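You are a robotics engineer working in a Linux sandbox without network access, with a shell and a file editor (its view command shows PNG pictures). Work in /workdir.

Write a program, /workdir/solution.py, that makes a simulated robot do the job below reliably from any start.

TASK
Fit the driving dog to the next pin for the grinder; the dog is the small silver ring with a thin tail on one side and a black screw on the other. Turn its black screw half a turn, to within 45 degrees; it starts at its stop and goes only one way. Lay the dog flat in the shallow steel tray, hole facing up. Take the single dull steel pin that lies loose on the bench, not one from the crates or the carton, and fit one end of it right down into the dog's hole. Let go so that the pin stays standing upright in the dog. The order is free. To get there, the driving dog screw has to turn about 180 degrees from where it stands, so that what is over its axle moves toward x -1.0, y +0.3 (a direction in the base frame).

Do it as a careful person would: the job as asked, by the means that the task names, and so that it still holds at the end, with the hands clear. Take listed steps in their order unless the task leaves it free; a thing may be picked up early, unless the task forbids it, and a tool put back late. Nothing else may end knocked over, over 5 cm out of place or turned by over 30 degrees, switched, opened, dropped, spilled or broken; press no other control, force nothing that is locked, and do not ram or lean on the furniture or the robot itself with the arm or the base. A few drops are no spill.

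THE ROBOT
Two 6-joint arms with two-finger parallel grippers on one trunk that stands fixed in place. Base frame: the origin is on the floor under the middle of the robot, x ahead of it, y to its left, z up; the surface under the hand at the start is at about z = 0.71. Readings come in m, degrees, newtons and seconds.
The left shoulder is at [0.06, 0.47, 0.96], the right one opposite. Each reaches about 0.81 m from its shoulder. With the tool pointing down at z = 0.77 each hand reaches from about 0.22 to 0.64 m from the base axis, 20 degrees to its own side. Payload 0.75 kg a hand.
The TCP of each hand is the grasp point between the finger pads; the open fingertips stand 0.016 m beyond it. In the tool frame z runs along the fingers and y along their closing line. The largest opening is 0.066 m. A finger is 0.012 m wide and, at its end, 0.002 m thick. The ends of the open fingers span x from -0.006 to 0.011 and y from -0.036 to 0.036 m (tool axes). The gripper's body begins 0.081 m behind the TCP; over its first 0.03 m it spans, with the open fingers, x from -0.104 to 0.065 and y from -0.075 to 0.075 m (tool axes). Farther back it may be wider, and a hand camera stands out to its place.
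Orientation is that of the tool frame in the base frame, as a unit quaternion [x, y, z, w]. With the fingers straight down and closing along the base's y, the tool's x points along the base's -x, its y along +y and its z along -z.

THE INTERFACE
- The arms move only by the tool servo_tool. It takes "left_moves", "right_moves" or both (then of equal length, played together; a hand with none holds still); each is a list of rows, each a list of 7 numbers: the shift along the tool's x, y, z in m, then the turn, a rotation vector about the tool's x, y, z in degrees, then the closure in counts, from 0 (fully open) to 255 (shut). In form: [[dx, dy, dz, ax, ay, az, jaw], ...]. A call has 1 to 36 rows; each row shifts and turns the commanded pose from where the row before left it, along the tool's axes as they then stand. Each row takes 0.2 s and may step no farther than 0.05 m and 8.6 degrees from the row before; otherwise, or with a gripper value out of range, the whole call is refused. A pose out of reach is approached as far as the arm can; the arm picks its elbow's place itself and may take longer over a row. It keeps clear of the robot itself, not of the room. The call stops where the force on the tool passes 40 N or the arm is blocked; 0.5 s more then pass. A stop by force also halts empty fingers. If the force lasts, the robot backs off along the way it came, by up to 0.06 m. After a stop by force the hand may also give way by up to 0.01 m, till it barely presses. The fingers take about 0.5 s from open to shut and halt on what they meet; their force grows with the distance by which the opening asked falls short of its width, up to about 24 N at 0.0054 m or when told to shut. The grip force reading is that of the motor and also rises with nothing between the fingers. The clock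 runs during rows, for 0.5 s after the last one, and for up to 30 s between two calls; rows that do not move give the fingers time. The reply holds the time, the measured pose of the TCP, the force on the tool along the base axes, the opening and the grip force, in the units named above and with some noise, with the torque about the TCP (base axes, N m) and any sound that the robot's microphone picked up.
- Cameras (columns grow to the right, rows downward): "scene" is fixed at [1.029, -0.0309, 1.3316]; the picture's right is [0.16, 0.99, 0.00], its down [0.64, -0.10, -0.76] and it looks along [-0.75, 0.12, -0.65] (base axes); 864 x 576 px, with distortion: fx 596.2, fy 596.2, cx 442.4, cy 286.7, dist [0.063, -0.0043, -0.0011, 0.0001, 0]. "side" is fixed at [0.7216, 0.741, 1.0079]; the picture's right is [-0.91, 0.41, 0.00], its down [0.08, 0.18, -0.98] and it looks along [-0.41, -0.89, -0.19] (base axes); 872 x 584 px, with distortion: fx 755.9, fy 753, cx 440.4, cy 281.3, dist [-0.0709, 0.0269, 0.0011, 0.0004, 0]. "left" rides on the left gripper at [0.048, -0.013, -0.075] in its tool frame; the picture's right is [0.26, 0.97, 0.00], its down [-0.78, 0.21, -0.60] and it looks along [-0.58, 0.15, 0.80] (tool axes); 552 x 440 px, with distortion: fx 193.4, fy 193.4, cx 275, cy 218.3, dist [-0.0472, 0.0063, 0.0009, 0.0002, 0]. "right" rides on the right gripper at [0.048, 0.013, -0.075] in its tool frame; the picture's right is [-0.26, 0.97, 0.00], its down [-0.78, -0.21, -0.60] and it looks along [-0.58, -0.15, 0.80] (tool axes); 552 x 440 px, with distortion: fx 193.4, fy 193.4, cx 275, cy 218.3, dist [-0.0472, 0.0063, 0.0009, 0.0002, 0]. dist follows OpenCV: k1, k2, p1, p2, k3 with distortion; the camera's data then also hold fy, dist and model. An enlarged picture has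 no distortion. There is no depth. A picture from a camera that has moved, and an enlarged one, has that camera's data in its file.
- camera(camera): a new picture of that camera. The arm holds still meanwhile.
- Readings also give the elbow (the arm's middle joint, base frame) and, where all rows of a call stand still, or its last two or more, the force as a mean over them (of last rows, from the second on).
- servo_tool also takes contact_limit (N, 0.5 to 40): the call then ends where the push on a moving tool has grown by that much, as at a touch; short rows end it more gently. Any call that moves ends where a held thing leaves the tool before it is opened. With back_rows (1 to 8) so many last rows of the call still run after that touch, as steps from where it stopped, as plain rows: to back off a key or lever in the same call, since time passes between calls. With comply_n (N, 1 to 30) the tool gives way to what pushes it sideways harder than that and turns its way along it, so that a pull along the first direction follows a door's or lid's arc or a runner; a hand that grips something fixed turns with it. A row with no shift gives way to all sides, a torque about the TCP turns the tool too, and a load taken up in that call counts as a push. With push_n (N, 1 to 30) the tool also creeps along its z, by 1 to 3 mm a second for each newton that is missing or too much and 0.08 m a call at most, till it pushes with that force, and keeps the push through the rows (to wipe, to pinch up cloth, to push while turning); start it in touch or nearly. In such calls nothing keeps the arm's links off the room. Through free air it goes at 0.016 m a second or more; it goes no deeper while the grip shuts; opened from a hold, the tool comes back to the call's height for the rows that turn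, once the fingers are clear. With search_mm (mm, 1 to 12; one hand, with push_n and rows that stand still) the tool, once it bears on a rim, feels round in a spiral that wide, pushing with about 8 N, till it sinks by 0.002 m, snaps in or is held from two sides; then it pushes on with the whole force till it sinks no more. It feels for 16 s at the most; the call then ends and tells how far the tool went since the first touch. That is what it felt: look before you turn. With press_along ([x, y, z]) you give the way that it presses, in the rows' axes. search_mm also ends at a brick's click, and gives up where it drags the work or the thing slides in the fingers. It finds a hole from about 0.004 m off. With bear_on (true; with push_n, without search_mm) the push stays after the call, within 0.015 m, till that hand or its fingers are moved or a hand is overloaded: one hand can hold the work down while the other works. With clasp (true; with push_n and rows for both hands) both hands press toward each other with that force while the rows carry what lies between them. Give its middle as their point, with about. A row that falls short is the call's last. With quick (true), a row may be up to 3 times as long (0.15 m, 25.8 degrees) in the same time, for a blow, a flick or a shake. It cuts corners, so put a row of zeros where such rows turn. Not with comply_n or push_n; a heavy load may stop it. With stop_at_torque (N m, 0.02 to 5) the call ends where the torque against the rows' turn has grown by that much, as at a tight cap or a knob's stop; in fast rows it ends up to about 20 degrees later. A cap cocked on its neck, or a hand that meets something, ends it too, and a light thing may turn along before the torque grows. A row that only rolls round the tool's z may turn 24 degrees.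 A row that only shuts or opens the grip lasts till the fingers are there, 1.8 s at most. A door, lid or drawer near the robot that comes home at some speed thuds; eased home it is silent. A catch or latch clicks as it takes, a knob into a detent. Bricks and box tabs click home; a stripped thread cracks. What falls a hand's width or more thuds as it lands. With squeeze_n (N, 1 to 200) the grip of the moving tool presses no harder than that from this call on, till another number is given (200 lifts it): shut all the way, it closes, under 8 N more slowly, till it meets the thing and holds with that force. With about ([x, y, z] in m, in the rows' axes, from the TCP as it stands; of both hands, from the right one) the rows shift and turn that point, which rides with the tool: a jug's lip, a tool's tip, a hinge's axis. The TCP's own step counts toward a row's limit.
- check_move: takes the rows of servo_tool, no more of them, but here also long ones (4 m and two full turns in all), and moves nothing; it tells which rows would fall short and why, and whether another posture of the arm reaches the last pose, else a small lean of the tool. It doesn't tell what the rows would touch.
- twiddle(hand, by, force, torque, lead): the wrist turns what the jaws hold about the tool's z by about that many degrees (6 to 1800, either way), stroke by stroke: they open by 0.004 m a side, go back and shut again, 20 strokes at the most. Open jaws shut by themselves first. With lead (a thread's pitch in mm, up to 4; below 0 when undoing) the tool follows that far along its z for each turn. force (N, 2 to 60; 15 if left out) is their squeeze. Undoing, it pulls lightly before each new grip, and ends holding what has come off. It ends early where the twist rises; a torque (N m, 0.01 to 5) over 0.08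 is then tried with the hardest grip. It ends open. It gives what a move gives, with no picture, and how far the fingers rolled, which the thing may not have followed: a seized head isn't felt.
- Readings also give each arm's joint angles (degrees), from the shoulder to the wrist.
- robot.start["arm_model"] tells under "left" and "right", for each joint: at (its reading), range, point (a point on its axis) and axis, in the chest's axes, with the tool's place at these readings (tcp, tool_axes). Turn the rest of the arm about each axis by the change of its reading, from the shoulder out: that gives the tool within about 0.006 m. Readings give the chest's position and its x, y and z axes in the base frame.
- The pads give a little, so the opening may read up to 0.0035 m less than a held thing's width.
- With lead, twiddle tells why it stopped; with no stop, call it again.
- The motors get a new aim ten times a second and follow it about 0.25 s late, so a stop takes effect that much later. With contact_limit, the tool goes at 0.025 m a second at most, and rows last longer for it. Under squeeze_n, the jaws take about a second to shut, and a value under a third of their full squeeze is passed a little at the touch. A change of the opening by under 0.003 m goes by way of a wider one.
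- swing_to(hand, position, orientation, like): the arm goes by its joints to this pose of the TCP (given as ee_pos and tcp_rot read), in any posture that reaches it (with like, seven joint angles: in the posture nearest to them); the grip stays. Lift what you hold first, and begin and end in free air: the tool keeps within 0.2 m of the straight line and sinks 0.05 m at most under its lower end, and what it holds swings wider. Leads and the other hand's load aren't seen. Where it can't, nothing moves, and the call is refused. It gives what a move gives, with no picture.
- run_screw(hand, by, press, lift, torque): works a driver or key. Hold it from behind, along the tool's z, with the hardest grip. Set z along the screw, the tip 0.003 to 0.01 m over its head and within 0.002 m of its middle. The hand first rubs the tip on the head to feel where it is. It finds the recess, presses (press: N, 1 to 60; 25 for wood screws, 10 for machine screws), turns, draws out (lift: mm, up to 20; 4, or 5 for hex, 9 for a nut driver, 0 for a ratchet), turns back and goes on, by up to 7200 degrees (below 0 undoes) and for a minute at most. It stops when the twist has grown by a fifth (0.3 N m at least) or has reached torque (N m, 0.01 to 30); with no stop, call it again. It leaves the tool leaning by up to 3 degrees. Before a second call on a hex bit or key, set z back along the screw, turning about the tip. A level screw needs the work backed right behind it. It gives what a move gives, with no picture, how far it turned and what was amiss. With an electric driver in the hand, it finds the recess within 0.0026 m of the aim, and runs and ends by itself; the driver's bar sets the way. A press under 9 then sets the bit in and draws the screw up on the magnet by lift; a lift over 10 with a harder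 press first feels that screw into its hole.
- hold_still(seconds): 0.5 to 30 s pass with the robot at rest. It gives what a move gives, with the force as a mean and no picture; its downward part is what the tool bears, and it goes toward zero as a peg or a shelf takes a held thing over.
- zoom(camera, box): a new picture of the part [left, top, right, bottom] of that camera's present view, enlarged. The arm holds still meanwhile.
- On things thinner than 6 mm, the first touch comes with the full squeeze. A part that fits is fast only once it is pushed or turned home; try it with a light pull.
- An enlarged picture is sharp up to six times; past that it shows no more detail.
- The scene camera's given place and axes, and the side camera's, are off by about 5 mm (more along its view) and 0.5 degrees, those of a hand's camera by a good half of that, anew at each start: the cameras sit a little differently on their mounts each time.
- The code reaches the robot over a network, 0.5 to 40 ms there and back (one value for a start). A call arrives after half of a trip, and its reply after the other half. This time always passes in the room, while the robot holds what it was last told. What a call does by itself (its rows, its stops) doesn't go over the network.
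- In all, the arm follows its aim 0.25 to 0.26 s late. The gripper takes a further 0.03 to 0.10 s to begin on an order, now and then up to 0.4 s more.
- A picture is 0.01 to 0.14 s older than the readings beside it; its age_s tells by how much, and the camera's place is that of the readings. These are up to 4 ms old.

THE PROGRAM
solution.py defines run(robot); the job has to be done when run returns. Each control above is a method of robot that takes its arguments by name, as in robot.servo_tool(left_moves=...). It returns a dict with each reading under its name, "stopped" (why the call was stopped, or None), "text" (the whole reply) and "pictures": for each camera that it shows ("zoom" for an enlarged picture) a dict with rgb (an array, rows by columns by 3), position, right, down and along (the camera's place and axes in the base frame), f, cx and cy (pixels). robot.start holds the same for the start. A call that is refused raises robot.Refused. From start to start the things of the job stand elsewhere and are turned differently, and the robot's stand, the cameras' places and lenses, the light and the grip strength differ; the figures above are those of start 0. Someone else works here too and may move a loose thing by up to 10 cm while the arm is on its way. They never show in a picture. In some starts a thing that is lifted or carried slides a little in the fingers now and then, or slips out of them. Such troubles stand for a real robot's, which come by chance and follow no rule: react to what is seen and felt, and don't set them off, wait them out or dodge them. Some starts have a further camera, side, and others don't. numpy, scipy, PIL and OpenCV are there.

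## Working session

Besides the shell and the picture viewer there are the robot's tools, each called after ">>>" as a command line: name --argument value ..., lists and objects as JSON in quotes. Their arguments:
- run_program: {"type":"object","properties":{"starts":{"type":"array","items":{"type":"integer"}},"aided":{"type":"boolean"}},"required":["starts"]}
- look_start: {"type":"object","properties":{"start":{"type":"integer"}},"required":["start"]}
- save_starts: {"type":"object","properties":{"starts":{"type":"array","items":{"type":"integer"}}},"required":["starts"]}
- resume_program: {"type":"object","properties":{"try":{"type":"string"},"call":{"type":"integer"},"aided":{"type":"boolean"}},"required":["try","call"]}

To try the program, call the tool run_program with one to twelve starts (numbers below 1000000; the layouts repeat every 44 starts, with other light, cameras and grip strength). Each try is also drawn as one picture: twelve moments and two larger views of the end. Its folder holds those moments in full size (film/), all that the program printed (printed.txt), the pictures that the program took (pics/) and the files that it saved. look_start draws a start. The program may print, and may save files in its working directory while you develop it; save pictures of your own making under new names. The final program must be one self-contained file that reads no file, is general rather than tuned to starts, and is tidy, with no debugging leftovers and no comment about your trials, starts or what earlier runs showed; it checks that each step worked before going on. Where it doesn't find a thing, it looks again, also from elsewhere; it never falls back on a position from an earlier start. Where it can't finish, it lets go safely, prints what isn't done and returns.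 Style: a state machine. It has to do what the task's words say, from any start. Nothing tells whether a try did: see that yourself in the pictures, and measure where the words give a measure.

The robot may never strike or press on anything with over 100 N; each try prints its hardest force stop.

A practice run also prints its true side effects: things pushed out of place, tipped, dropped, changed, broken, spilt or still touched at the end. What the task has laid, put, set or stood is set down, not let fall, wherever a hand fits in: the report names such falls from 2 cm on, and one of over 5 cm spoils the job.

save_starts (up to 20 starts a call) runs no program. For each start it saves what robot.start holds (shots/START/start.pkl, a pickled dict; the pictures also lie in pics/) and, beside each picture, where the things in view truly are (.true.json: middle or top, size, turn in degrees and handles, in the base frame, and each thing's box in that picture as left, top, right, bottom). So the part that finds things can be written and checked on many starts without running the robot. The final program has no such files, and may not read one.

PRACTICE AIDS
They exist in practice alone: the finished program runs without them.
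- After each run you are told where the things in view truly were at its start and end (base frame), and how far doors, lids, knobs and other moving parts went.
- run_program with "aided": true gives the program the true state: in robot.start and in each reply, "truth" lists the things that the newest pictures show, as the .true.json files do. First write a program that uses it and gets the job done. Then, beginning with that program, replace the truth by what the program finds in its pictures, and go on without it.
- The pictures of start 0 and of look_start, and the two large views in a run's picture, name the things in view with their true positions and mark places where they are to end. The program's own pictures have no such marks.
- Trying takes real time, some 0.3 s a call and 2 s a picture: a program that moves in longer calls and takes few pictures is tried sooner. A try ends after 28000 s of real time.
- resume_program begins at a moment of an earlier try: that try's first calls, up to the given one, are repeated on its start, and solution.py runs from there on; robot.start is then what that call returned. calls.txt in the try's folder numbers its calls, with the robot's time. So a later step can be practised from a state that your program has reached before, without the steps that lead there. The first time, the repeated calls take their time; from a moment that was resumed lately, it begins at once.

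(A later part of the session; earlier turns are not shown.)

```bash
cd /workdir/dev; cat geo.py kin.py shapes.py
```

```text
import numpy as np
import cv2
from scipy.spatial.transform import Rotation

# --------------------------------------------------------------------------- geometry

EX, EY, EZ = np.eye(3)


def unit(v):
    v = np.asarray(v, float)
    return v / np.maximum(np.linalg.norm(v, axis=-1, keepdims=True), 1e-12)


def pose(position=(0, 0, 0), axes=None):
    T = np.eye(4)
    T[:3, 3] = position
    if axes is not None:
        T[:3, :3] = axes
    return T


def turn(degrees, about=(0, 0, 0)):
    """The turn by a rotation vector, in degrees, about a point."""
    R = cv2.Rodrigues(np.radians(np.asarray(degrees, float)))[0]
    return pose(about - R @ about, R)


def inv(T):
    return pose(-T[:3, :3].T @ T[:3, 3], T[:3, :3].T)


def apply(T, points):
    return np.asarray(points) @ T[:3, :3].T + T[:3, 3]


def apply_each(poses, points):
    return points @ np.swapaxes(poses[..., :3, :3], -1, -2) + poses[..., None, :3, 3]


def rotvec(T):
    return Rotation.from_matrix(T[:3, :3]).as_rotvec(degrees=True)


def gap(A, B):
    """Distance (m) and angle (degrees) between two poses."""
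    return np.linalg.norm(A[:3, 3] - B[:3, 3]), np.linalg.norm(rotvec(inv(A) @ B))


def offset(A, B):
    """The shift (mm) and the turn (degrees) from A to B, along the base axes."""
    return np.r_[1000 * (B[:3, 3] - A[:3, 3]), rotvec(B @ inv(A))]


def blend(A, B, s):
    T = A @ turn(s * rotvec(inv(A) @ B))
    T[:3, 3] = A[:3, 3] + s * (B[:3, 3] - A[:3, 3])
    return T


def angle(a, b):
    return np.degrees(np.arccos(np.clip(unit(a) @ unit(b), -1, 1)))


def swing(a, b, about=(0, 0, 0)):
    """The shortest turn that takes direction a to direction b."""
    return turn(unit(np.cross(a, b)) * angle(a, b), about)


def flat(x, y, z, yaw):
    return pose((x, y, z)) @ turn(yaw * EZ)


def heading(v):
    return np.degrees(np.arctan2(v[1], v[0]))


def raised(T, height):
    return pose(height * EZ) @ T


def backed(T, distance):
    return T @ pose(-distance * EZ)


def wrap(degrees):
    return (degrees + 180) % 360 - 180
from geo import *
import math

# --------------------------------------------------------------------------- kinematics


class Chain:
    """One arm: waist, shoulder, elbow and a three-axis wrist. The bias is what the joints truly add to their readings."""

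    TOOL = np.array([[0., 0, 1], [0, 1, 0], [-1, 0, 0]])
    MOVING = [0, 1, 3, 4, 5, 6]

    def __init__(self, model, chest):
        point = np.array(model["point"]) + chest
        upper = point[3] - point[1]
        self.shoulder = point[1]
        self.upper = np.linalg.norm(upper)
        self.crook = angle(upper, EZ) * np.sign(np.cross(EZ, upper) @ model["axis"][1]) - model["at"][1]
        self.fore = np.linalg.norm(point[5] - point[3])
        self.hand = np.linalg.norm(np.array(model["tcp"]) + chest - point[5])
        mirror = np.sign(model["axis"][0][2])
        self.sign = np.array([mirror, 1, 1, mirror, 1, mirror])
        self.low, self.high = np.array(model["range"])[self.MOVING].T
        self.bias = np.zeros(6)

    def frames(self, joints):
        """The tool's pose, and each joint's place and axis."""
        q = (joints + self.bias) * self.sign + (0, self.crook - 90, -self.crook, 0, 0, 0)
        R, place, places, axes = np.eye(3), self.shoulder, [], []
        for value, axis, link in zip(np.radians(q), (EZ, EY, EY, EX, EY, EX), (0, self.upper, self.fore, 0, 0, self.hand)):
            places.append(place)
            axes.append(R @ axis)
            R = R @ cv2.Rodrigues(value * axis)[0]
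            place = place + link * R[:, 0]
        return pose(place, R @ self.TOOL), np.array(places), np.array(axes) * self.sign[:, None]

    def forward(self, joints):
        return self.frames(joints)[0]

    def jacobian(self, joints, point=None):
        """Millimetres and degrees of a point on the tool for a degree of each joint."""
        T, places, axes = self.frames(joints)
        levers = (T[:3, 3] if point is None else point) - places
        return np.vstack([1000 * np.radians(np.cross(axes, levers).T), axes.T])

    def inverse(self, T):
        """Both wrist postures for each tool pose, whatever the joints' ranges; too far a pose gets a straight elbow."""
        x, y, z = np.moveaxis(T[..., :3, 3] - self.hand * T[..., :3, 2] - self.shoulder, -1, 0)
        span = np.sqrt(x * x + y * y + z * z)
        cosine = np.clip((span ** 2 - self.upper ** 2 - self.fore ** 2) / (2 * self.upper * self.fore), -1, 1)
        waist, bend = np.arctan2(y, x), np.arccos(cosine)
        lean = np.arccos(z / span) - np.arctan2(self.fore * np.sin(bend), self.upper + self.fore * cosine)
        cw, sw, cf, sf = np.cos(waist), np.sin(waist), np.cos(lean + bend), np.sin(lean + bend)
        forearm = np.array([[cw * sf, sw * sf, cf], [-sw, cw, 0 * cw], [-cw * cf, -sw * cf, sf]])
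        W = np.einsum("ij...,...jk->ik...", forearm, T[..., :3, :3] @ self.TOOL.T)
        wrist = [np.arctan2(W[1, 0], -W[2, 0]), np.arccos(np.clip(W[0, 0], -1, 1)), np.arctan2(W[0, 1], W[0, 2])]
        q = np.degrees(np.stack([waist, lean, bend] + wrist, -1)) + (0, -self.crook, self.crook, 0, 0, 0)
        flipped = q * (1, 1, 1, 1, -1, 1) + (0, 0, 0, 180, 0, 180)
        return wrap(np.stack([q, flipped], -2) * self.sign - self.bias)

    def room(self, joints):
        """Degrees left to the nearest end of a range; a nearly straight elbow and a folded wrist count as ends."""
        ends = np.minimum(joints - self.low, self.high - joints).min(axis=-1)
        return np.min([ends, (joints[..., 2] - self.crook - 8) / 3, 102 - abs(joints[..., 4])], axis=0)

    def follow(self, T, joints):
        """The joints near the given ones that come closest to a pose."""
        q = joints.copy()
        for _ in range(12):
            miss, J = offset(self.forward(q), T), self.jacobian(q)
            step = np.linalg.solve(J.T @ J + 0.002 * np.eye(6), J.T @ miss + 0.002 * (joints - q))
            q = q + step * min(1, 12 / max(abs(step).max(), 1e-9))
            if abs(step).max() < 0.005:
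                break
        return q

    def carry(self, place, joints):
        """The joints that bring the tool toward a place while the wrist stays as it is."""
        q = joints.copy()
        for _ in range(6):
            miss, J = 1000 * (place - self.forward(q)[:3, 3]), self.jacobian(q)[:3, :3]
            step = np.linalg.solve(J.T @ J + 0.3 * np.eye(3), J.T @ miss)
            q[:3] += step * min(1, 20 / max(abs(step).max(), 1e-9))
            q[2] = max(q[2], min(joints[2], self.crook + 20))
            if abs(step).max() < 0.2:
                break
        return q
from kin import *
from scipy.spatial import ConvexHull

# --------------------------------------------------------------------------- shapes


def segment(a, b, count):
    """Sample points along a straight edge, each with its tangent."""
    a, b = np.asarray(a, float), np.asarray(b, float)
    s = (np.arange(count)[:, None] + 0.5) / count
    return np.hstack([a + s * (b - a), np.tile(unit(b - a), (count, 1))])


def circle(axis, at, radius, count):
    """Sample points round an axis through the origin, each with its tangent."""
    phase = np.linspace(0, 2 * np.pi, count, endpoint=False)[:, None]
    spoke = np.cos(phase) * EY + np.sin(phase) * np.cross(axis, EY)
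    return np.hstack([at * axis + radius * spoke, np.cross(axis, spoke)])


def flanks(axis, start, end, radius, count, eye):
    """The two lines that bound a cylinder as seen from the eye."""
    across = eye - (eye @ axis) * axis
    ratio = radius / max(np.linalg.norm(across), radius)
    front = unit(across)
    side = np.cross(axis, front) * np.sqrt(1 - ratio ** 2)
    feet = [radius * (ratio * front + sign * side) for sign in (-1, 1)]
    return np.vstack([segment(foot + start * axis, foot + end * axis, count) for foot in feet])


def corners(xs, ys, zs):
    return np.array([(x, y, z) for x in xs for y in ys for z in zs], float)


class Solid:
    """A convex body, as the half-spaces that bound it."""

    def __init__(self, planes):
        self.planes = planes

    @classmethod
    def around(cls, points):
        return cls(np.unique(ConvexHull(points).equations.round(7), axis=0))

    @classmethod
    def box(cls, *spans):
        low, high = np.sort(spans).T
        return cls(np.column_stack([np.vstack([np.eye(3), -np.eye(3)]), np.r_[-high, low]]))

    @classmethod
    def rod(cls, axis, start, end, radius, bevel=0.0):
        rings = [(start, radius - bevel), (start + bevel, radius), (end - bevel, radius), (end, radius - bevel)]
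        return cls.around(np.vstack([circle(axis, at, r, 20)[:, :3] for at, r in rings])).grown(-0.0001)

    def moved(self, T):
        return Solid(self.planes @ inv(T))

    def grown(self, margin):
        return Solid(self.planes - (0, 0, 0, margin))

    def hides(self, eye, points):
        outside = points @ self.planes[:, :3].T + self.planes[:, 3]
        rate = (eye - points) @ self.planes[:, :3].T + 1e-12
        cut = -outside / rate
        return np.where(rate < 0, cut, 0).max(axis=1, initial=0) < np.where(rate > 0, cut, 1).min(axis=1, initial=1)


class Dog:
    """Origin in the middle of the ring, x toward the screw, z along the hole."""

    name = "dog"
    RING, REST, WIDTH, WEIGHT = 0.017, 0.007, 0.034, 0.9
    TAIL, TAIL_END = 0.0035, -0.050
    HEAD, HEAD_START, HEAD_END = 0.0067, 0.023, 0.034
    period, yaw_step, SURE = 360, 8, 0.4
    bounds = corners((TAIL_END, HEAD_END), (-RING, RING), (-REST, REST))
    solids = [Solid.rod(EZ, -REST, REST, RING, 0.001), Solid.rod(EX, TAIL_END, HEAD_START, TAIL - 0.0005),
              Solid.rod(EX, HEAD_START, HEAD_END, HEAD - 0.0003)]
    boxes = [Solid.box((-RING, RING), (-RING, RING), (-REST, REST)),
             Solid.box((TAIL_END, HEAD_END), (-HEAD, HEAD), (-HEAD, HEAD))]
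    core = np.vstack([circle(EZ, 0, RING, 12), segment((TAIL_END - 0.004, 0, 0), (HEAD_END + 0.006, 0, 0), 10)])[:, :3]
    rims = np.vstack([circle(EZ, s * z, r, n) for s in (-1, 1) for z, r, n in
                      ((0.007, 0.016, 36), (0.006, 0.017, 36), (0.007, 0.007, 20))]
                     + [circle(EX, TAIL_END, TAIL - 0.0005, 8), circle(EX, HEAD_START, HEAD - 0.0002, 18),
                        circle(EX, HEAD_END, HEAD - 0.0002, 18)])
    halo = np.vstack([segment((-0.06, s * 0.018, 0), (-0.03, s * 0.018, 0), 3) for s in (-1, 1)]
                     + [segment((-0.03, s * 0.04, 0), (0.05, s * 0.04, 0), 6) for s in (-1, 1)]
                     + [segment((x, -0.012, 0), (x, 0.012, 0), 4) for x in (-0.066, 0.054)])[:, :3]

    def edges(self, eye):
        return np.vstack([self.rims, flanks(EZ, -0.006, 0.006, self.RING, 5, eye),
                          flanks(EX, self.TAIL_END + 0.001, -self.RING, self.TAIL, 12, eye),
                          flanks(EX, self.HEAD_START, self.HEAD_END, self.HEAD, 6, eye)])


class Pin:
    """Origin in the middle, x along the pin."""

    name = "pin"
    HALF, REST, WIDTH, WEIGHT = 0.075, 0.006, 0.012, 1.3
    period, yaw_step, SURE = 180, 1.5, 0.45
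    bounds = corners((-HALF, HALF), (-REST, REST), (-REST, REST))
    solids = [Solid.rod(EX, -HALF, HALF, REST, 0.001)]
    boxes = [Solid.box((-HALF, HALF), (-REST, REST), (-REST, REST))]
    core = np.outer(np.linspace(-HALF, HALF, 16), EX)
    rims = np.vstack([circle(EX, s * x, r, 20) for s in (-1, 1) for x, r in ((0.075, 0.005), (0.074, 0.006))])
    halo = np.vstack([segment((-0.08, y, 0), (0.08, y, 0), 6) for y in (-0.03, -0.02, 0.02, 0.03)]
                     + [segment((x, -0.012, 0), (x, 0.012, 0), 6) for x in (-0.092, 0.092)])[:, :3]

    def edges(self, eye):
        return np.vstack([self.rims, flanks(EX, 0.001 - self.HALF, self.HALF - 0.001, self.REST, 40, eye)])


class Overrun:
    """The pin's flanks carried on beyond its ends, where a real pin shows no edges."""

    solids = []

    def edges(self, eye):
        return np.vstack([flanks(EX, s * (Pin.HALF + 0.004), s * (Pin.HALF + 0.018), Pin.REST, 8, eye) for s in (-1, 1)])


class Tray:
    """Origin in the middle of the rim, x along the long side."""

    name = "tray"
    LONG, WIDE, WALL, REST, FLOOR = 0.1, 0.065, 0.003, 0.025, 0.003
    PROFILE = np.array([(0.3, -0.3), (2.6, -0.3), (0.5, -24), (3.2, -21.8), (6.2, -22)]) / 1000
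    period, yaw_step, SURE = 180, 1.5, 0.45
    bounds = corners((-LONG, LONG), (-WIDE, WIDE), (-REST, 0))
    boxes = [Solid.box((-LONG, LONG), (WIDE - WALL, WIDE), (-REST, 0)),
             Solid.box((LONG - WALL, LONG), (-WIDE, WIDE), (-REST, 0))]
    boxes += [wall.moved(turn(180 * EZ)) for wall in boxes]
    solids = [wall.grown(-0.0008) for wall in boxes] + [Solid.box((-LONG, LONG), (-WIDE, WIDE), (-REST, FLOOR - REST)).grown(-0.0008)]
    halo = circle(EZ, 0, 1, 24)[:, :3] * (0.17, 0.135, 0)

    def edges(self, eye):
        lines = []
        for inset, z in self.PROFILE:
            x, y = self.LONG - inset, self.WIDE - inset
            for s in (-1, 1):
                lines += [segment((0.008 - x, s * y, z), (x - 0.008, s * y, z), 14),
                          segment((s * x, 0.008 - y, z), (s * x, y - 0.008, z), 10)]
        return np.vstack(lines)

    def depth_inside(self, points):
        """How far points, in the tray's frame, lie within its walls."""
        return (np.array([self.LONG, self.WIDE]) - self.WALL - abs(points[..., :2])).min(axis=-1)


class Fingers:
    """The two fingers at a given opening, in the tool frame."""

    TIP = np.array([(-1.3, -0.25, 16), (8.5, -0.15, 16.2), (8.5, 1.35, 16.2), (-1.3, 1.35, 16)]) / 1000
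    KNEE = np.array([(-17, 4.1, -28), (17.8, 2.75, -28), (17.8, 19.9, -28), (-17, 19.9, -28)]) / 1000
    ROOT = corners((-0.029, 0.027), (0.007, 0.026), (-0.044, -0.056))
    PARTS = [Solid.around(np.vstack([TIP, KNEE])), Solid.around(np.vstack([KNEE, ROOT]))]

    def __init__(self, opening):
        self.sides = [pose((0, s * opening / 2, 0), np.diag([1, s, 1])) for s in (-1, 1)]
        self.solids = [part.grown(-0.0003).moved(side) for part in self.PARTS for side in self.sides]
        self.bounds = corners((-0.008, 0.012), (-opening / 2 - 0.006, opening / 2 + 0.006), (0, 0.016))

    def edges(self, eye):
        lines = [(self.TIP[0], self.TIP[1], 8)] + [(a, a + 0.5 * (b - a), 12) for a, b in zip(self.TIP, self.KNEE)]
        return np.vstack([segment(apply(side, a), apply(side, b), n) for a, b, n in lines for side in self.sides])

    def skin(self):
        points = np.vstack([*np.linspace(self.TIP, self.KNEE, 7), self.ROOT[::2]])
        return np.vstack([apply(side, points) for side in self.sides])


DOG, PIN, TRAY = Dog(), Pin(), Tray()
```

```bash
cd /workdir/dev; cat vision.py arm.py
```

```text
from shapes import *
from collections import namedtuple

# --------------------------------------------------------------------------- vision

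Fit = namedtuple("Fit", "pose quality seen covariance")
DOWNWARD = np.diag([1., -1, -1])
BINS = 12
BENCH, STAND_FRONT = 0.71, 0.175
BROAD, NARROW = (6, 4, 3, 2, 1.5, 1, 0.8), (2, 1.5, 1.2, 1, 0.8)


class View:
    """A picture with its camera, and the solids known to stand in the camera's way."""

    def __init__(self, image, frame, focus, centre, lens=(0, 0, 0, 0, 0), screens=()):
        self.image, self.frame, self.lens, self.screens = image, frame, lens, list(screens)
        self.focus, self.centre = np.asarray(focus, float), np.asarray(centre, float)
        self.size = np.array(image.shape[1::-1])
        self.slopes = {}

    @classmethod
    def of(cls, picture):
        axes = Rotation.from_matrix(np.column_stack([picture[k] for k in ("right", "down", "along")])).as_matrix()
        return cls(np.asarray(picture["rgb"], np.float32), pose(picture["position"], axes),
                   (picture["f"], picture.get("fy", picture["f"])), (picture["cx"], picture["cy"]),
                   picture.get("dist", (0, 0, 0, 0, 0)))

    @property
    def eye(self):
        return self.frame[:3, 3]

    def project(self, points):
        local = (points - self.eye) @ self.frame[:3, :3]
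        x, y = np.moveaxis(local[..., :2] / np.maximum(local[..., 2:], 1e-3), -1, 0)
        k1, k2, p1, p2, k3 = self.lens
        r = np.minimum(x * x + y * y, 4)
        gain = 1 + r * (k1 + r * (k2 + r * k3)) + 2 * p1 * np.clip(y, -2, 2) + 2 * p2 * np.clip(x, -2, 2)
        return np.stack([x * gain + p2 * r, y * gain + p1 * r], -1) * self.focus + self.centre

    def holds(self, pixels, border=3):
        return ((pixels > border) & (pixels < self.size - 1 - border)).all(axis=-1)

    def flattened(self, axes, middle, half, step):
        """The picture redrawn on the plane through a point, at so many metres a pixel."""
        half = np.ceil(np.asarray(half) / step)
        grid = np.stack(np.meshgrid(np.arange(-half[0], half[0] + 1), np.arange(-half[1], half[1] + 1)), -1)
        source = self.project(middle + step * grid @ axes[:, :2].T).astype(np.float32)
        shrink = step * self.focus[0] / np.linalg.norm(middle - self.eye)
        image = cv2.GaussianBlur(self.image, (0, 0), max(0.3, 0.4 * shrink))
        local = (middle - self.eye) @ axes
        return View(cv2.remap(image, source, None, cv2.INTER_CUBIC, borderMode=cv2.BORDER_REPLICATE),
                    pose(self.eye, axes), [local[2] / step] * 2, half - local[:2] / step, screens=self.screens)

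    def from_above(self, height, step):
        return self.flattened(DOWNWARD, np.array([0.47, 0, BENCH + height]), (0.45, 0.8), step)

    def slope(self, blur):
        """The picture's gradients, in units of what a plain surface shows."""
        if blur not in self.slopes:
            image = cv2.GaussianBlur(self.image, (0, 0), blur)
            gx, gy = (cv2.Scharr(image, -1, *order) / 32 for order in ((1, 0), (0, 1)))
            plain = np.percentile(np.sqrt((gx[::3, ::3] ** 2 + gy[::3, ::3] ** 2).sum(-1)), 35) + 0.25
            self.slopes[blur] = gx / plain, gy / plain
        return self.slopes[blur]

    def edge_maps(self):
        """For each direction, how surely an edge facing that way passes each pixel."""
        gx, gy = self.slope(0.8)
        maps = []
        for phase in np.arange(BINS) * np.pi / BINS:
            c, s = math.cos(phase), math.sin(phase)
            across = contrast(gx, gy, c, s)
            beside = [cv2.warpAffine(across, np.float32([[1, 0, k * c], [0, 1, k * s]]), across.shape[::-1])
                      for k in (-1, 1)]
            ridge = certainty(across) * (across > 0.9 * np.maximum(*beside))
            maps.append(cv2.GaussianBlur(cv2.dilate(ridge, cv2.getStructuringElement(cv2.MORPH_CROSS, (3, 3))), (0, 0), 0.9))
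        return maps

    def outline(self, model, T):
        """A model's visible edge samples: own points, pixels and normals, and the share not screened off."""
        eye = apply(inv(T), self.eye)
        edges = model.edges(eye)
        for solid in model.solids:
            edges = edges[~solid.hides(eye, edges[:, :3])]
        points = apply(T, edges[:, :3])
        pixels = self.project(points)
        free = self.holds(pixels)
        for solid in self.screens:
            free &= ~solid.hides(self.eye, points)
        along = unit(self.project(points + 1e-4 * edges[:, 3:] @ T[:3, :3].T) - pixels)
        return edges[free, :3], pixels[free], along[free, ::-1] * (1, -1), free.mean()

    def crossings(self, pixels, normals, reach, blur):
        """Where edges cross each normal within reach, and how surely."""
        steps = np.arange(-reach - 1, reach + 2, dtype=float)
        line = pixels[:, None] + steps[:, None] * normals[:, None]
        aside = blur * 2 * normals[:, None, ::-1] * (1, -1)
        gx, gy = (sum(cv2.remap(g, (line + k * aside).astype(np.float32), None, cv2.INTER_CUBIC) for k in (-1, 0, 1)) / 3
                  for g in self.slope(blur))
        profile = contrast(gx, gy, normals[:, 0, None, None], normals[:, 1, None, None])
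        before, here, after = profile[:, :-2], profile[:, 1:-1], profile[:, 2:]
        peak = (here > before) & (here >= after)
        where = steps[1:-1] + peak * 0.5 * (after - before) / np.maximum(2 * here - before - after, 1e-6)
        return where, peak * certainty(1.5 * here)


def contrast(gx, gy, c, s):
    across, along = (np.sqrt(np.einsum("...k,...k", g, g)) for g in (gx * c + gy * s, gy * c - gx * s))
    return np.maximum(across - along, 0) * (along < 0.5 * across)


def certainty(strength):
    return strength ** 2 / (strength ** 2 + 7)


def search(view, model, guesses, reach, keep, crowding=0.0):
    """Slide each guess over a flattened view; the best-matching poses with their scores."""
    step = ((guesses[0][:3, 3] - view.eye) @ view.frame[:3, 2]) / view.focus[0]
    r = int(np.ceil(reach / step))
    maps = [np.pad(m, r) for m in view.edge_maps()]
    clutter = np.max(maps, axis=0)
    found = []
    for T in guesses:
        _, pixels, normals, seen = view.outline(model, T)
        if len(pixels) < 12:
            continue
        bins = np.round(np.arctan2(normals[:, 1], normals[:, 0]) * BINS / np.pi).astype(int) % BINS
        score = np.zeros((2 * r + 1, 2 * r + 1), np.float32)
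        for (u, v), k in zip(np.round(pixels).astype(int), bins):
            score += maps[k][v:v + 2 * r + 1, u:u + 2 * r + 1]
        score *= seen ** 0.3 / len(pixels)
        if crowding:
            halo = view.project(apply(T, model.halo))
            for u, v in np.round(halo[view.holds(halo)]).astype(int):
                score -= crowding / len(halo) * clutter[v:v + 2 * r + 1, u:u + 2 * r + 1]
        _, best, _, where = cv2.minMaxLoc(score)
        depth = (T[:3, 3] - view.eye) @ view.frame[:3, 2]
        found.append((best, pose(view.frame[:3, :2] @ (np.array(where) - r) * depth / view.focus[0]) @ T))
    return sorted(found, key=lambda item: -item[0])[:keep]


def refine(view, model, T, prior, spread, widths):
    """Pull a pose onto the picture's edges. The spread (mm and degrees, own axes) ties it to the prior."""
    tie = 1 / np.asarray(spread, float) ** 2
    nudges = [pose(1e-4 * e) for e in np.eye(3)] + [turn(0.1 * e) for e in np.eye(3)]
    for width in widths:
        points, pixels, normals, seen = view.outline(model, T)
        if len(points) < 12:
            return Fit(T, 0.0, seen, np.diag(1 / tie))
        where, sure = view.crossings(pixels, normals, int(2.5 * width + 1), 1.8 if width > 2 else 1.0)
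        J = np.column_stack([10 * ((view.project(apply(T @ n, points)) - pixels) * normals).sum(1) for n in nudges])
        away = offset(np.eye(4), inv(prior) @ T)
        step = np.zeros(6)
        for _ in range(4):
            pull = sure * np.exp(-0.5 * ((where - (J @ step)[:, None]) / width) ** 2)
            support = pull.max(axis=1)
            pull = pull ** 2 / ((pull ** 2).sum(axis=1, keepdims=True) + 0.08) / (1 + width ** 2)
            covariance = np.linalg.inv((J.T * pull.sum(1)) @ J + np.diag(tie))
            step = covariance @ (J.T @ (pull * where).sum(1) - tie * away)
        T = T @ pose(step[:3] / 1000) @ turn(step[3:])
    to_base = np.kron(np.eye(2), T[:3, :3])
    return Fit(T, float(support.mean()), seen, to_base @ covariance @ to_base.T)


def locate(view, model, guess, spread, reach, yaws=(0,)):
    """Find a model within reach of a guess."""
    middle = guess[:3, 3]
    ray = unit(middle - view.eye)
    axes = (swing(view.frame[:3, 2], ray) @ view.frame)[:3, :3]
    size = np.linalg.norm(model.bounds, axis=1).max()
    coarse = view.flattened(axes, middle, [1.5 * size + reach] * 2, max(size / 110, reach / 120))
    scatter = np.random.default_rng(0).uniform(-1.6, 1.6, (max(60 // len(yaws), 1), 6)) * spread
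    scatter[0] = 0
    guesses = [pose(ray * (ray @ guess[:3, :3] @ d[:3]) / 1000) @ guess @ turn(yaw * EZ) @ turn(d[3:])
               for yaw in yaws for d in scatter]

    def best_from(starts):
        priors = [guess @ turn(heading((inv(guess) @ T)[:3, 0]) * EZ) if len(yaws) > 1 else guess for T in starts]
        fits = [refine(view, model, T, prior, spread, widths) for T, prior in zip(starts, priors) for widths in (BROAD, NARROW)]
        return max(fits, key=lambda fit: fit.quality * fit.seen ** 0.2)

    fit = best_from([guess] + [T for _, T in search(coarse, model, guesses, reach, 4)])
    for _ in range(3):
        T, quality = fit.pose, fit.quality
        shaken = [T @ turn(sign * min(spread[k], 2) * np.eye(3)[k - 3]) for k in (4, 5) for sign in (-1, 1)]
        shaken += [pose(sign * 0.025 * (middle - view.eye)) @ T for sign in (-1, 0, 1)]
        fit = best_from(shaken + [pose(T[:3, 3], guess[:3, :3])] + [T @ turn(180 * EZ)] * (len(yaws) > 1))
        if fit.quality < quality + 0.02:
            break
    return fit


def candidates(view, model, count=4):
    """The likeliest separate places of a thing lying on the bench, with their scores."""
    places = corners((0.25, 0.45, 0.65), np.arange(-0.4, 0.5, 0.2), [BENCH + model.REST])
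    guesses = [flat(*place, yaw) for place in places for yaw in np.arange(0, model.period, model.yaw_step)]
    level = view.from_above(model.REST, 0.0015)
    level.screens = []
    chosen = []
    for score, T in search(level, model, guesses, 0.1, 400, crowding=0.8):
        apart = all(gap(T, other)[0] > 0.04 for _, other in chosen)
        if apart and T[0, 3] > STAND_FRONT + 0.03 and view.outline(model, T)[3] > 0.6:
            chosen.append((score, T))
        if len(chosen) == count:
            break
    return chosen


def red_bins(view):
    """Boxes round whatever is red and stands tall on the bench."""
    step, red = 0.005, True
    for height in (0.075, 0.01):
        level = view.from_above(height, step)
        red = red & (level.image[..., 0] > 12 + 1.8 * level.image[..., 1:].max(axis=-1))
    boxes = []
    for outline in cv2.findContours(red.astype(np.uint8), cv2.RETR_EXTERNAL, cv2.CHAIN_APPROX_SIMPLE)[0]:
        if cv2.contourArea(outline) * step ** 2 > 0.002:
            ground = level.eye[:2] + (outline[:, 0] - level.centre) * (step, -step)
            (x, y), (long, wide), yaw = cv2.minAreaRect(ground.astype(np.float32))
            box = Solid.box((-long / 2, long / 2), (-wide / 2, wide / 2), (0, 0.12))
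            boxes.append(box.grown(0.012).moved(flat(x, y, BENCH, yaw)))
    return boxes


def consensus(facts):
    """The point that agrees best with planes (normal, distance, error), paying little heed to those that stand out."""
    normals, values, errors = facts[:, :3], facts[:, 3], facts[:, 4]
    weights = 1 / errors
    for tolerance in np.geomspace(40, 2, 12):
        point = np.linalg.lstsq(normals * weights[:, None], values * weights, rcond=None)[0]
        weights = 1 / np.hypot(errors, (normals @ point - values) / tolerance)
    return point
from vision import *

# --------------------------------------------------------------------------- arms

WIDEST = 0.066


class Setback(Exception):
    """A step did not work out; the state machine takes stock and goes on from what it finds."""


class Arm:
    """Moves one soft arm. A joint sags under weight, and slides only when its aim leads it by enough."""

    LEAD = np.array([0.16, 0.38, 0.38, 0.2, 0.23, 0.12])
    LEARNING = np.array([0.1, 0.3, 0.15, 0.1, 0.12, 0.05])
    HULL = np.vstack([corners((-0.03, 0.03), np.linspace(-0.078, 0.078, 5), (-0.072, -0.1)),
                      corners([0.065], (-0.028, 0.028), (-0.068, -0.1)), corners((-0.07, -0.106), (-0.027, 0.027), [-0.082]),
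                      corners([-0.125], (-0.027, 0.027), (-0.11, -0.14))])

    def __init__(self, robot, side):
        self.robot, self.side = robot, side
        self.chain = Chain(robot.start["arm_model"][side], np.array(robot.start["chest position"]))
        self.trim, self.lead = np.array([0.03, 0.12, 0, 0, 0, 0]), self.LEAD
        self.jaw = 0
        self.partner = self.aim = self.load = self.grasp = None
        self.read(robot.start)
        self.mount = inv(self.pose) @ View.of(robot.start["pictures"][side]).frame

    @property
    def pose(self):
        return self.chain.forward(self.joints)

    @property
    def held(self):
        return self.pose @ self.grasp

    def as_read(self, joints):
        return self.chain.forward(joints - self.chain.bias)

    def grips(self, width):
        return -0.004 < self.opening - width < 0.003

    def body(self, poses, opening, laden=False):
        """Points on fingers, hand and forearm for each tool pose, and the margin that each needs."""
        parts = [(Fingers(opening).skin(), 0.003), (self.HULL, 0.014), (np.outer((-0.13, -0.165, -0.2), EZ), 0.055)]
        if laden and self.load:
            parts.append((apply(self.grasp, self.load.core), 0.009))
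        hand = apply_each(poses, np.vstack([points for points, _ in parts]).astype(np.float32))
        wrist = hand[..., -1:, :]
        forearm = wrist + np.arange(0.05, 0.26, 0.05)[:, None] * unit(self.chain.shoulder - wrist)
        margins = [margin for points, margin in parts for _ in points] + [0.045] * forearm.shape[-2]
        return np.concatenate([hand, forearm.astype(np.float32)], -2), np.array(margins, np.float32)

    def boxes(self):
        """The room that hand and forearm now take up."""
        T, places, _ = self.chain.frames(self.joints)
        half = self.opening / 2 + 0.02
        hand = [Solid.box((-0.02, 0.02), (-half, half), (-0.07, 0.016)), Solid.box((-0.03, 0.065), (-0.078, 0.078), (-0.11, -0.068)),
                Solid.box((-0.125, 0), (-0.027, 0.027), (-0.14, -0.08)), Solid.box((-0.05, 0.05), (-0.05, 0.05), (-0.25, -0.1))]
        forearm = Solid.box((0, self.chain.fore), (-0.05, 0.05), (-0.05, 0.05))
        return [box.moved(T) for box in hand] + [forearm.moved(pose(places[2]) @ swing(EX, places[4] - places[2]))]

    def read(self, reply):
        joints = np.array(reply[self.side + "_joint angles"], float)[Chain.MOVING]
        J = self.chain.jacobian(joints)[:3]
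        finer = 1000 * (reply[self.side + "_ee_pos"] - self.as_read(joints)[:3, 3])
        self.joints = joints + J.T @ np.linalg.solve(J @ J.T + np.eye(3), finer)
        self.opening = reply[self.side + "_opening"]
        self.reply = reply  # dev

    def call(self, control, **arguments):
        reply = control(**arguments)
        self.read(reply)
        self.partner.read(reply)
        if reply["stopped"]:
            self.aim = None
            raise Setback(f"the {self.side} arm was stopped: {reply['stopped']}")
        for arm in (self, self.partner):
            if arm.load and arm.opening < 0.004:
                raise Setback(f"the {arm.load.name} has left the {arm.side} hand")

    def anchor(self):
        """Rows only add to the commanded pose, so give it a known value."""
        aim = self.aim_for(self.joints)
        T = self.as_read(aim)
        self.call(self.robot.swing_to, hand=self.side, position=T[:3, 3].tolist(),
                  orientation=Rotation.from_matrix(T[:3, :3]).as_quat().tolist())
        self.aim = aim

    def aim_for(self, joints, ways=0, press=0):
        """The aim that slides the joints the given ways to these angles, or just holds them there, pressing down (N)."""
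        T, places, axes = self.chain.frames(joints)
        elbow, hand, tip = (-np.cross(axes, p - places)[:, 2] for p in (places[2], apply(T, (-0.01, 0, -0.1)), T[:3, 3]))
        weight = (self.load.WEIGHT if self.load else 0) - press
        sag = elbow * (0, 1.7, 0, 0, 0, 0) + hand * (0, 2.5, 0.8, 4, 0.8, 0) + weight * tip * (0, 0.3, 0.25, 1, 0.6, 0)
        return joints + self.trim - sag + ways * (self.lead + sag * (0, 0.5, 0, 0, 0, 0))

    def play(self, stations, pace=1.0):
        """Lead the aim through joint stations."""
        if self.aim is None:
            self.anchor()
        rows, aim, last = [], self.aim, self.as_read(self.aim)
        for station in stations:
            change = station - aim
            sweep = np.array([gap(self.as_read(aim + s * change), self.as_read(aim + (s + 0.2) * change))
                              for s in (0, 0.4, 0.8)]).max(axis=0) * 5
            count = int(max(sweep[0] / 0.03, sweep[1] / 6.5, abs(change).max() / 8) / pace) + 1
            for s in np.arange(1, count + 1) / count:
                here = self.as_read(aim + s * change)
                step, last = inv(last) @ here, here
                rows.append([float(v) for v in (*step[:3, 3], *rotvec(step))] + [self.jaw])
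            aim = station
        self.aim = None
        for first in range(0, len(rows), 36):
            self.call(self.robot.servo_tool, **{self.side + "_moves": rows[first:first + 36]})
        self.aim = aim

    def land(self, stations, pace=1.0, free=True):
        """Go through joint stations, leading each joint by its friction, and rest at the last with slack joints."""
        ways = np.clip(np.diff(np.vstack([self.joints, *stations]), axis=0) / 0.08, -1, 1)
        aims = [self.aim_for(station, way) for station, way in zip(stations, ways)]
        began = self.joints  # dev
        self.play(aims + [aims[-1]] * 2 + [self.aim_for(stations[-1])], pace)
        _move(self, began, stations, ways, aims, free)  # dev
        if free:
            lesson = self.LEARNING * np.clip(stations[-1] - self.joints, -0.5, 0.5)
            self.trim += lesson
            self.lead = np.clip(self.lead + lesson * ways[-1], 0.3 * self.LEAD, 2 * self.LEAD)

    def line(self, T, free=True):
        """Move straight to a pose. Only a move through free air tells how the joints need trimming."""
        start, joints, stations = self.pose, self.joints, []
        distance, degrees = gap(start, T)
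        count = int(max(distance / 0.012, degrees / 4)) + 1
        for s in np.r_[[0.25] * int(distance > 0.004), 1:count + 1] / count:
            joints = self.chain.follow(blend(start, T, s), joints)
            stations.append(joints)
        if self.chain.room(np.array(stations)).min() < min(-0.5, self.chain.room(self.joints) - 0.1):
            raise Setback(f"the {self.side} arm can't reach")
        self.land(stations, 0.6, free)

    def settle(self, T, within=0.001, tries=4):
        for _ in range(tries):
            self.line(T)
            if gap(self.pose, T)[0] < within:
                break

    def rub(self, T, press):
        """Slide to a nearby pose while pressing down, and let the shoulder follow whatever gives way beneath."""
        goal = self.chain.follow(T, self.joints)
        sliding = self.aim_for(goal, np.clip((goal - self.joints) / 0.08, -1, 1), press)
        sinking = self.aim_for(goal, np.eye(6)[1], press)
        self.play([sliding] * 3 + [sinking] * 4 + [self.aim_for(goal)], 0.35)

    def set_opening(self, width):
        self.jaw = int(np.clip(round(255 * (1 - width / WIDEST)), 0, 255))
        self.play([self.aim_for(self.joints) if self.aim is None else self.aim] * 3)

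    def withdraw(self, distance):
        """Let go, back off along the fingers and open wide."""
        self.load = None
        self.set_opening(self.opening + 0.016)
        self.line(backed(self.pose, distance))
        self.set_opening(WIDEST)
```

```bash
cd /workdir/dev; cat eyes.py
```

```text
from arm import *

# --------------------------------------------------------------------------- looking


class World:
    """A Kalman filter over the joints' biases, the scene camera's error, the bench's height and what rests on it."""

    SLOTS = {"left": slice(0, 6), "right": slice(6, 12), "scene": slice(12, 18), "bench": slice(18, 19),
             DOG: slice(19, 22), PIN: slice(22, 25), TRAY: slice(25, 28)}
    JOINT_DOUBT = [1.5, 0.8, 1.2, 2.5, 2.0, 2.5]

    def __init__(self, arms, scene):
        self.arms, self.scene = arms, scene.frame
        self.doubt = np.diag(np.array(self.JOINT_DOUBT * 2 + [9] * 3 + [0.6] * 3 + [2] + [300] * 9) ** 2)
        self.bench = BENCH
        self.resting, self.vacated, self.letdowns, self.bins = {}, [], [], red_bins(scene)
        for side, arm in arms.items():
            H = np.zeros((3, len(self.doubt)))
            H[:, self.SLOTS[side]] = arm.chain.jacobian(arm.joints)[:3]
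            self.absorb(H, np.zeros(3), 36 * np.eye(3))

    @property
    def hole(self):
        return apply(self.resting[DOG], DOG.REST * EZ)

    @property
    def screw(self):
        """The heading from the dog's hole to its screw."""
        return heading(self.resting[DOG][:3, 0])

    def camera(self, name):
        return self.scene if name == "scene" else self.arms[name].pose @ self.arms[name].mount

    def boxes(self, *without):
        return [box.moved(T) for model, T in self.resting.items() if model not in without for box in model.boxes]

    def beyond_known(self, points):
        """How far points lie outside the part of the bench that the things have shown to be there."""
        known = np.vstack([apply(T, 0.6 * model.bounds) for model, T in self.vacated + list(self.resting.items())])
        sides = ConvexHull(known[:, :2]).equations
        return (points[..., :2] @ sides[:, :2].T + sides[:, 2]).max(axis=-1)

    def in_tray(self, points, slack=0.0):
        return TRAY in self.resting and TRAY.depth_inside(apply(inv(self.resting[TRAY]), points)).min() > -slack

    def lying(self, model, T):
        """The pose of a thing lying flat beneath a given one."""
        floor = TRAY.FLOOR if model is not TRAY and self.in_tray(T[:3, 3]) else 0
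        return flat(T[0, 3], T[1, 3], self.bench + floor + model.REST, heading(T[:3, 0]))

    def assume(self, model, T, doubt=300):
        slot = self.SLOTS[model]
        self.doubt[slot], self.doubt[:, slot] = 0, 0
        self.doubt[slot, slot] = doubt ** 2 * np.eye(3)
        self.resting[model] = T

    def forget(self, model):
        """Give up a belief; what is found at the same place again counts for less."""
        self.letdowns.append((model, self.resting.pop(model)))

    def distrust(self, model, T):
        return 0.1 * sum(other is model and gap(T, before)[0] < 0.03 for other, before in self.letdowns)

    def absorb(self, H, miss, noise):
        gain = self.doubt @ H.T @ np.linalg.inv(H @ self.doubt @ H.T + noise)
        keep = np.eye(len(gain)) - gain @ H
        self.doubt = keep @ self.doubt @ keep.T + gain @ noise @ gain.T
        change = {name: (gain @ miss)[slot] for name, slot in self.SLOTS.items()}
        for side, arm in self.arms.items():
            arm.chain.bias += change[side]
        self.scene = pose(change["scene"][:3] / 1000) @ turn(change["scene"][3:], self.scene[:3, 3]) @ self.scene
        self.bench += change["bench"][0] / 1000
        for model, T in self.resting.items():
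            x, y, yaw = change[model]
            self.resting[model] = pose(np.array([x, y, change["bench"][0]]) / 1000) @ T @ turn(yaw * EZ)

    def leverage(self, camera, model, place):
        """How the filter's unknowns show in a camera's sighting of a thing."""
        H = np.zeros((6, len(self.doubt)))
        if camera == "scene":
            lever = np.radians(np.cross(np.eye(3), 1000 * (place - self.scene[:3, 3])).T)
            H[:, self.SLOTS[camera]] = np.block([[np.eye(3), lever], [np.zeros((3, 3)), np.eye(3)]])
        else:
            H[:, self.SLOTS[camera]] = self.arms[camera].chain.jacobian(self.arms[camera].joints, place)
        H[[0, 1, 5], self.SLOTS[model]] = -np.eye(3)
        H[2, self.SLOTS["bench"]] = -1
        return H

    def scatter(self, camera, model):
        """By how many millimetres and degrees a camera may see a resting thing off its believed pose."""
        H = self.leverage(camera, model, self.resting[model][:3, 3])
        spread = np.sqrt(np.diag(H @ self.doubt @ H.T))
        return 3 + spread[:3].max(), 0.5 + spread[3:5].max()

    def sight(self, camera, model, fit):
        """Take in a sighting of a thing that lies flat. False, and nothing changes, if it can't be lying so."""
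        ray = 1000 * (fit.pose - self.camera(camera))[:3, 3]
        noise = 4 * fit.covariance + np.diag([0.8] * 3 + [0.4] * 3) ** 2
        noise[:3, :3] += 0.008 ** 2 * np.outer(ray, ray)
        if model is TRAY:
            noise *= 5 / fit.seen ** 2
        if model is PIN:
            noise[3:, 3:] += 1e4 * np.outer(fit.pose[:3, 0], fit.pose[:3, 0])
        H = self.leverage(camera, model, fit.pose[:3, 3])
        record(self, camera, model, fit)
        before = self.doubt.copy(), dict(self.resting)
        self.doubt[self.SLOTS[camera], self.SLOTS[camera]] += 0.08 ** 2 * np.eye(6)
        for moved in [False] * (model in self.resting) + [True] * bool(fit.seen > 0.7):
            if moved:
                self.assume(model, self.lying(model, fit.pose))
            miss = offset(fit.pose, self.resting[model])
            surprise = miss @ np.linalg.solve(H @ self.doubt @ H.T + noise, miss)
            trace("      sight", camera, model.name, miss, round(surprise, 1))
            if surprise < (16 if moved else 30):
                self.absorb(H, miss, noise)
                return True
        self.doubt, self.resting = before
        return False


class Eyes:
    """Takes pictures and finds the things in them."""

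    def __init__(self, robot, arms, world):
        self.robot, self.arms, self.world = robot, arms, world
        self.wide = {name: View.of(robot.start["pictures"][name]) for name in ("scene", "left", "right")}

    def screens(self, *without):
        fingers = [solid.moved(arm.pose) for arm in self.arms.values() for solid in Fingers(arm.opening).solids]
        loads = [box.moved(arm.held) for arm in self.arms.values() if arm.load and arm.load not in without
                 for box in arm.load.boxes]
        return [solid.grown(0.0008) for solid in fingers + loads + self.world.boxes(*without)]

    def covers(self, camera, points):
        """The share of some points that lie in a camera's field."""
        wide = self.wide[camera]
        wide.frame = self.world.camera(camera)
        return wide.holds(wide.project(points)).mean()

    def zoom(self, camera, points, margin):
        """An enlarged picture of some points with a margin (m) round them."""
        wide = self.wide[camera]
        wide.frame = self.world.camera(camera)
        pixels = wide.project(points)
        pad = margin * wide.focus / max((points.mean(axis=0) - wide.eye) @ wide.frame[:3, 2], 0.03)
        low, high = np.clip([pixels.min(axis=0) - pad, pixels.max(axis=0) + pad], 0, wide.size)
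        size = wide.size * np.clip(((high - low) / wide.size).max(), 1 / 7, 0.99)
        low = np.clip((low + high - size) / 2, 0, wide.size - size)
        reply = self.robot.zoom(camera=camera, box=[int(v) for v in (*low, *(low + size))])
        view = View.of(reply["pictures"]["zoom"])
        view.frame = wide.frame
        return view

    def fit_mount(self, arm):
        """Place a hand's camera by the fingertips in its picture."""
        fingers = Fingers(arm.opening)
        view = self.zoom(arm.side, apply(arm.pose, fingers.bounds), 0.012)
        fit = locate(view, fingers, arm.pose, (3, 3, 3, 0.3, 0.3, 0.3), 0.01)
        show("fingers", view, fingers, arm.pose, fit)
        if fit.quality > 0.5:
            arm.mount = inv(fit.pose) @ view.frame
        return fit.quality > 0.5

    def examine(self, camera, model, guess, millimetres, degrees, any_yaw=False):
        """The fit of a thing near a guess in an enlarged picture, or None if it doesn't show there."""
        if self.covers(camera, apply(guess, model.bounds)) < 0.4:
            return None
        reach = 0.012 + 0.002 * millimetres
        view = self.zoom(camera, apply(guess, model.bounds), reach)
        view.screens = self.screens(model)
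        spread = [millimetres] * 3 + [0.01 if model is PIN else degrees, degrees, 3 if model in self.world.resting or any_yaw else degrees]
        fit = locate(view, model, guess, spread, reach, yaws=range(0, 360, 12) if any_yaw else (0,))
        if model is PIN:
            fit = fit._replace(quality=fit.quality - 0.7 * refine(view, Overrun(), fit.pose, fit.pose, [0.01] * 6, [0.8]).quality)
        show(f"{camera} {model.name}", view, model, guess, fit)
        return fit if fit.quality > model.SURE and fit.seen > 0.3 else None

    def look(self, camera, model):
        """Whether a thing lies about where it is believed to; the sighting is taken in."""
        fit = self.examine(camera, model, self.world.resting[model], *self.world.scatter(camera, model), model is DOG)
        return bool(fit) and self.world.sight(camera, model, fit)

    def find(self, camera, models):
        """Search all of the bench that a camera shows."""
        view = View.of(self.robot.camera(camera=camera)["pictures"][camera])
        millimetres, degrees = (14, 0.8) if camera == "scene" else (10, 2.5)
        for model in models:
            view.frame, view.screens = self.world.camera(camera), self.screens(model)
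            rated = []
            for score, guess in candidates(view, model):
                trace("   candidate", model.name, round(score, 2), guess[:3, 3] * 1000, heading(guess[:3, 0]))
                if fit := self.examine(camera, model, guess, millimetres, degrees, model is DOG):
                    trust = fit.quality - model.SURE - self.world.distrust(model, fit.pose)
                    if trust > 0:
                        rated.append((score + trust, fit))
                    if trust > 0.15 and fit.seen > 0.8:
                        break
            for _, fit in sorted(rated, key=lambda item: -item[0]):
                if self.world.sight(camera, model, fit):
                    break

    def gauge(self, pin, end, doubt):
        """The standing pin's pose against the dog, by all cameras that show both. One end is known within a doubt (mm)."""
        dog, expected = self.world.resting[DOG], apply(pin, end * EX)
        facts = [(*normal, 0, error / 1000) for normal, error in zip(np.eye(3), doubt)]
        planes = [0.15 * pin[:3, 1], 0.15 * pin[:3, 2]]
        for camera in self.wide:
            if self.covers(camera, np.array([self.world.hole, expected])) < 1:
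                continue
            view = self.zoom(camera, np.vstack([apply(dog, DOG.bounds), apply(pin, np.outer((0.03, end), EX))]), 0.014)
            screens = self.screens(PIN, DOG) + [box for arm in self.arms.values() if arm.side != camera for box in arm.boxes()[1:]]
            view.screens = screens + [PIN.solids[0].moved(pin)]
            ring = locate(view, DOG, dog, (6, 6, 6, 1, 1, 6), 0.018)
            astray = pose((ring.pose - dog)[:3, 3])
            view.screens = screens + [box.moved(ring.pose) for box in DOG.boxes]
            stick = locate(view, PIN, astray @ pin, (*doubt[::-1], 0.01, 2, 2), 0.002 * max(doubt))
            show(camera + " stick", view, PIN, astray @ pin, stick)
            view.screens = screens + [PIN.solids[0].grown(0.0005).moved(stick.pose)]
            ring = refine(view, DOG, ring.pose, ring.pose, (2, 2, 2, 0.5, 0.5, 2), NARROW)
            show(camera + " ring", view, DOG, dog, ring)
            if stick.quality < 0.45 or ring.quality < 0.35 or min(stick.seen, ring.seen) < 0.25:
                continue
            ray, eye = apply(stick.pose, end * EX) - view.eye, view.eye + (dog - ring.pose)[:3, 3]
            across, pixel = unit(np.cross(stick.pose[:3, 0], ray)), np.linalg.norm(ray) / view.focus[0]
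            for normal, error in ((across, 0.00005 + 0.4 * pixel), (unit(np.cross(ray, across)), 0.0002 + pixel)):
                facts.append((*normal, normal @ (eye - expected), error))
            planes.append(across)
        if len(planes) < 3:
            return None
        axis = np.linalg.svd(np.array(planes))[2][-1]
        shift = consensus(np.array(facts))
        trace("   gauge", 1000 * (expected + shift - self.world.hole), "shift", 1000 * shift, "res", 1000 * (np.array(facts)[3:, :4] @ (*shift, -1)), "lean", np.degrees(axis[:2] * np.sign(axis[2]) + pin[:2, 0]), np.degrees(np.array(planes)[2:] @ axis))
        return pose(shift) @ swing(pin[:3, 0], axis * np.sign(axis @ pin[:3, 0]), expected) @ pin
```

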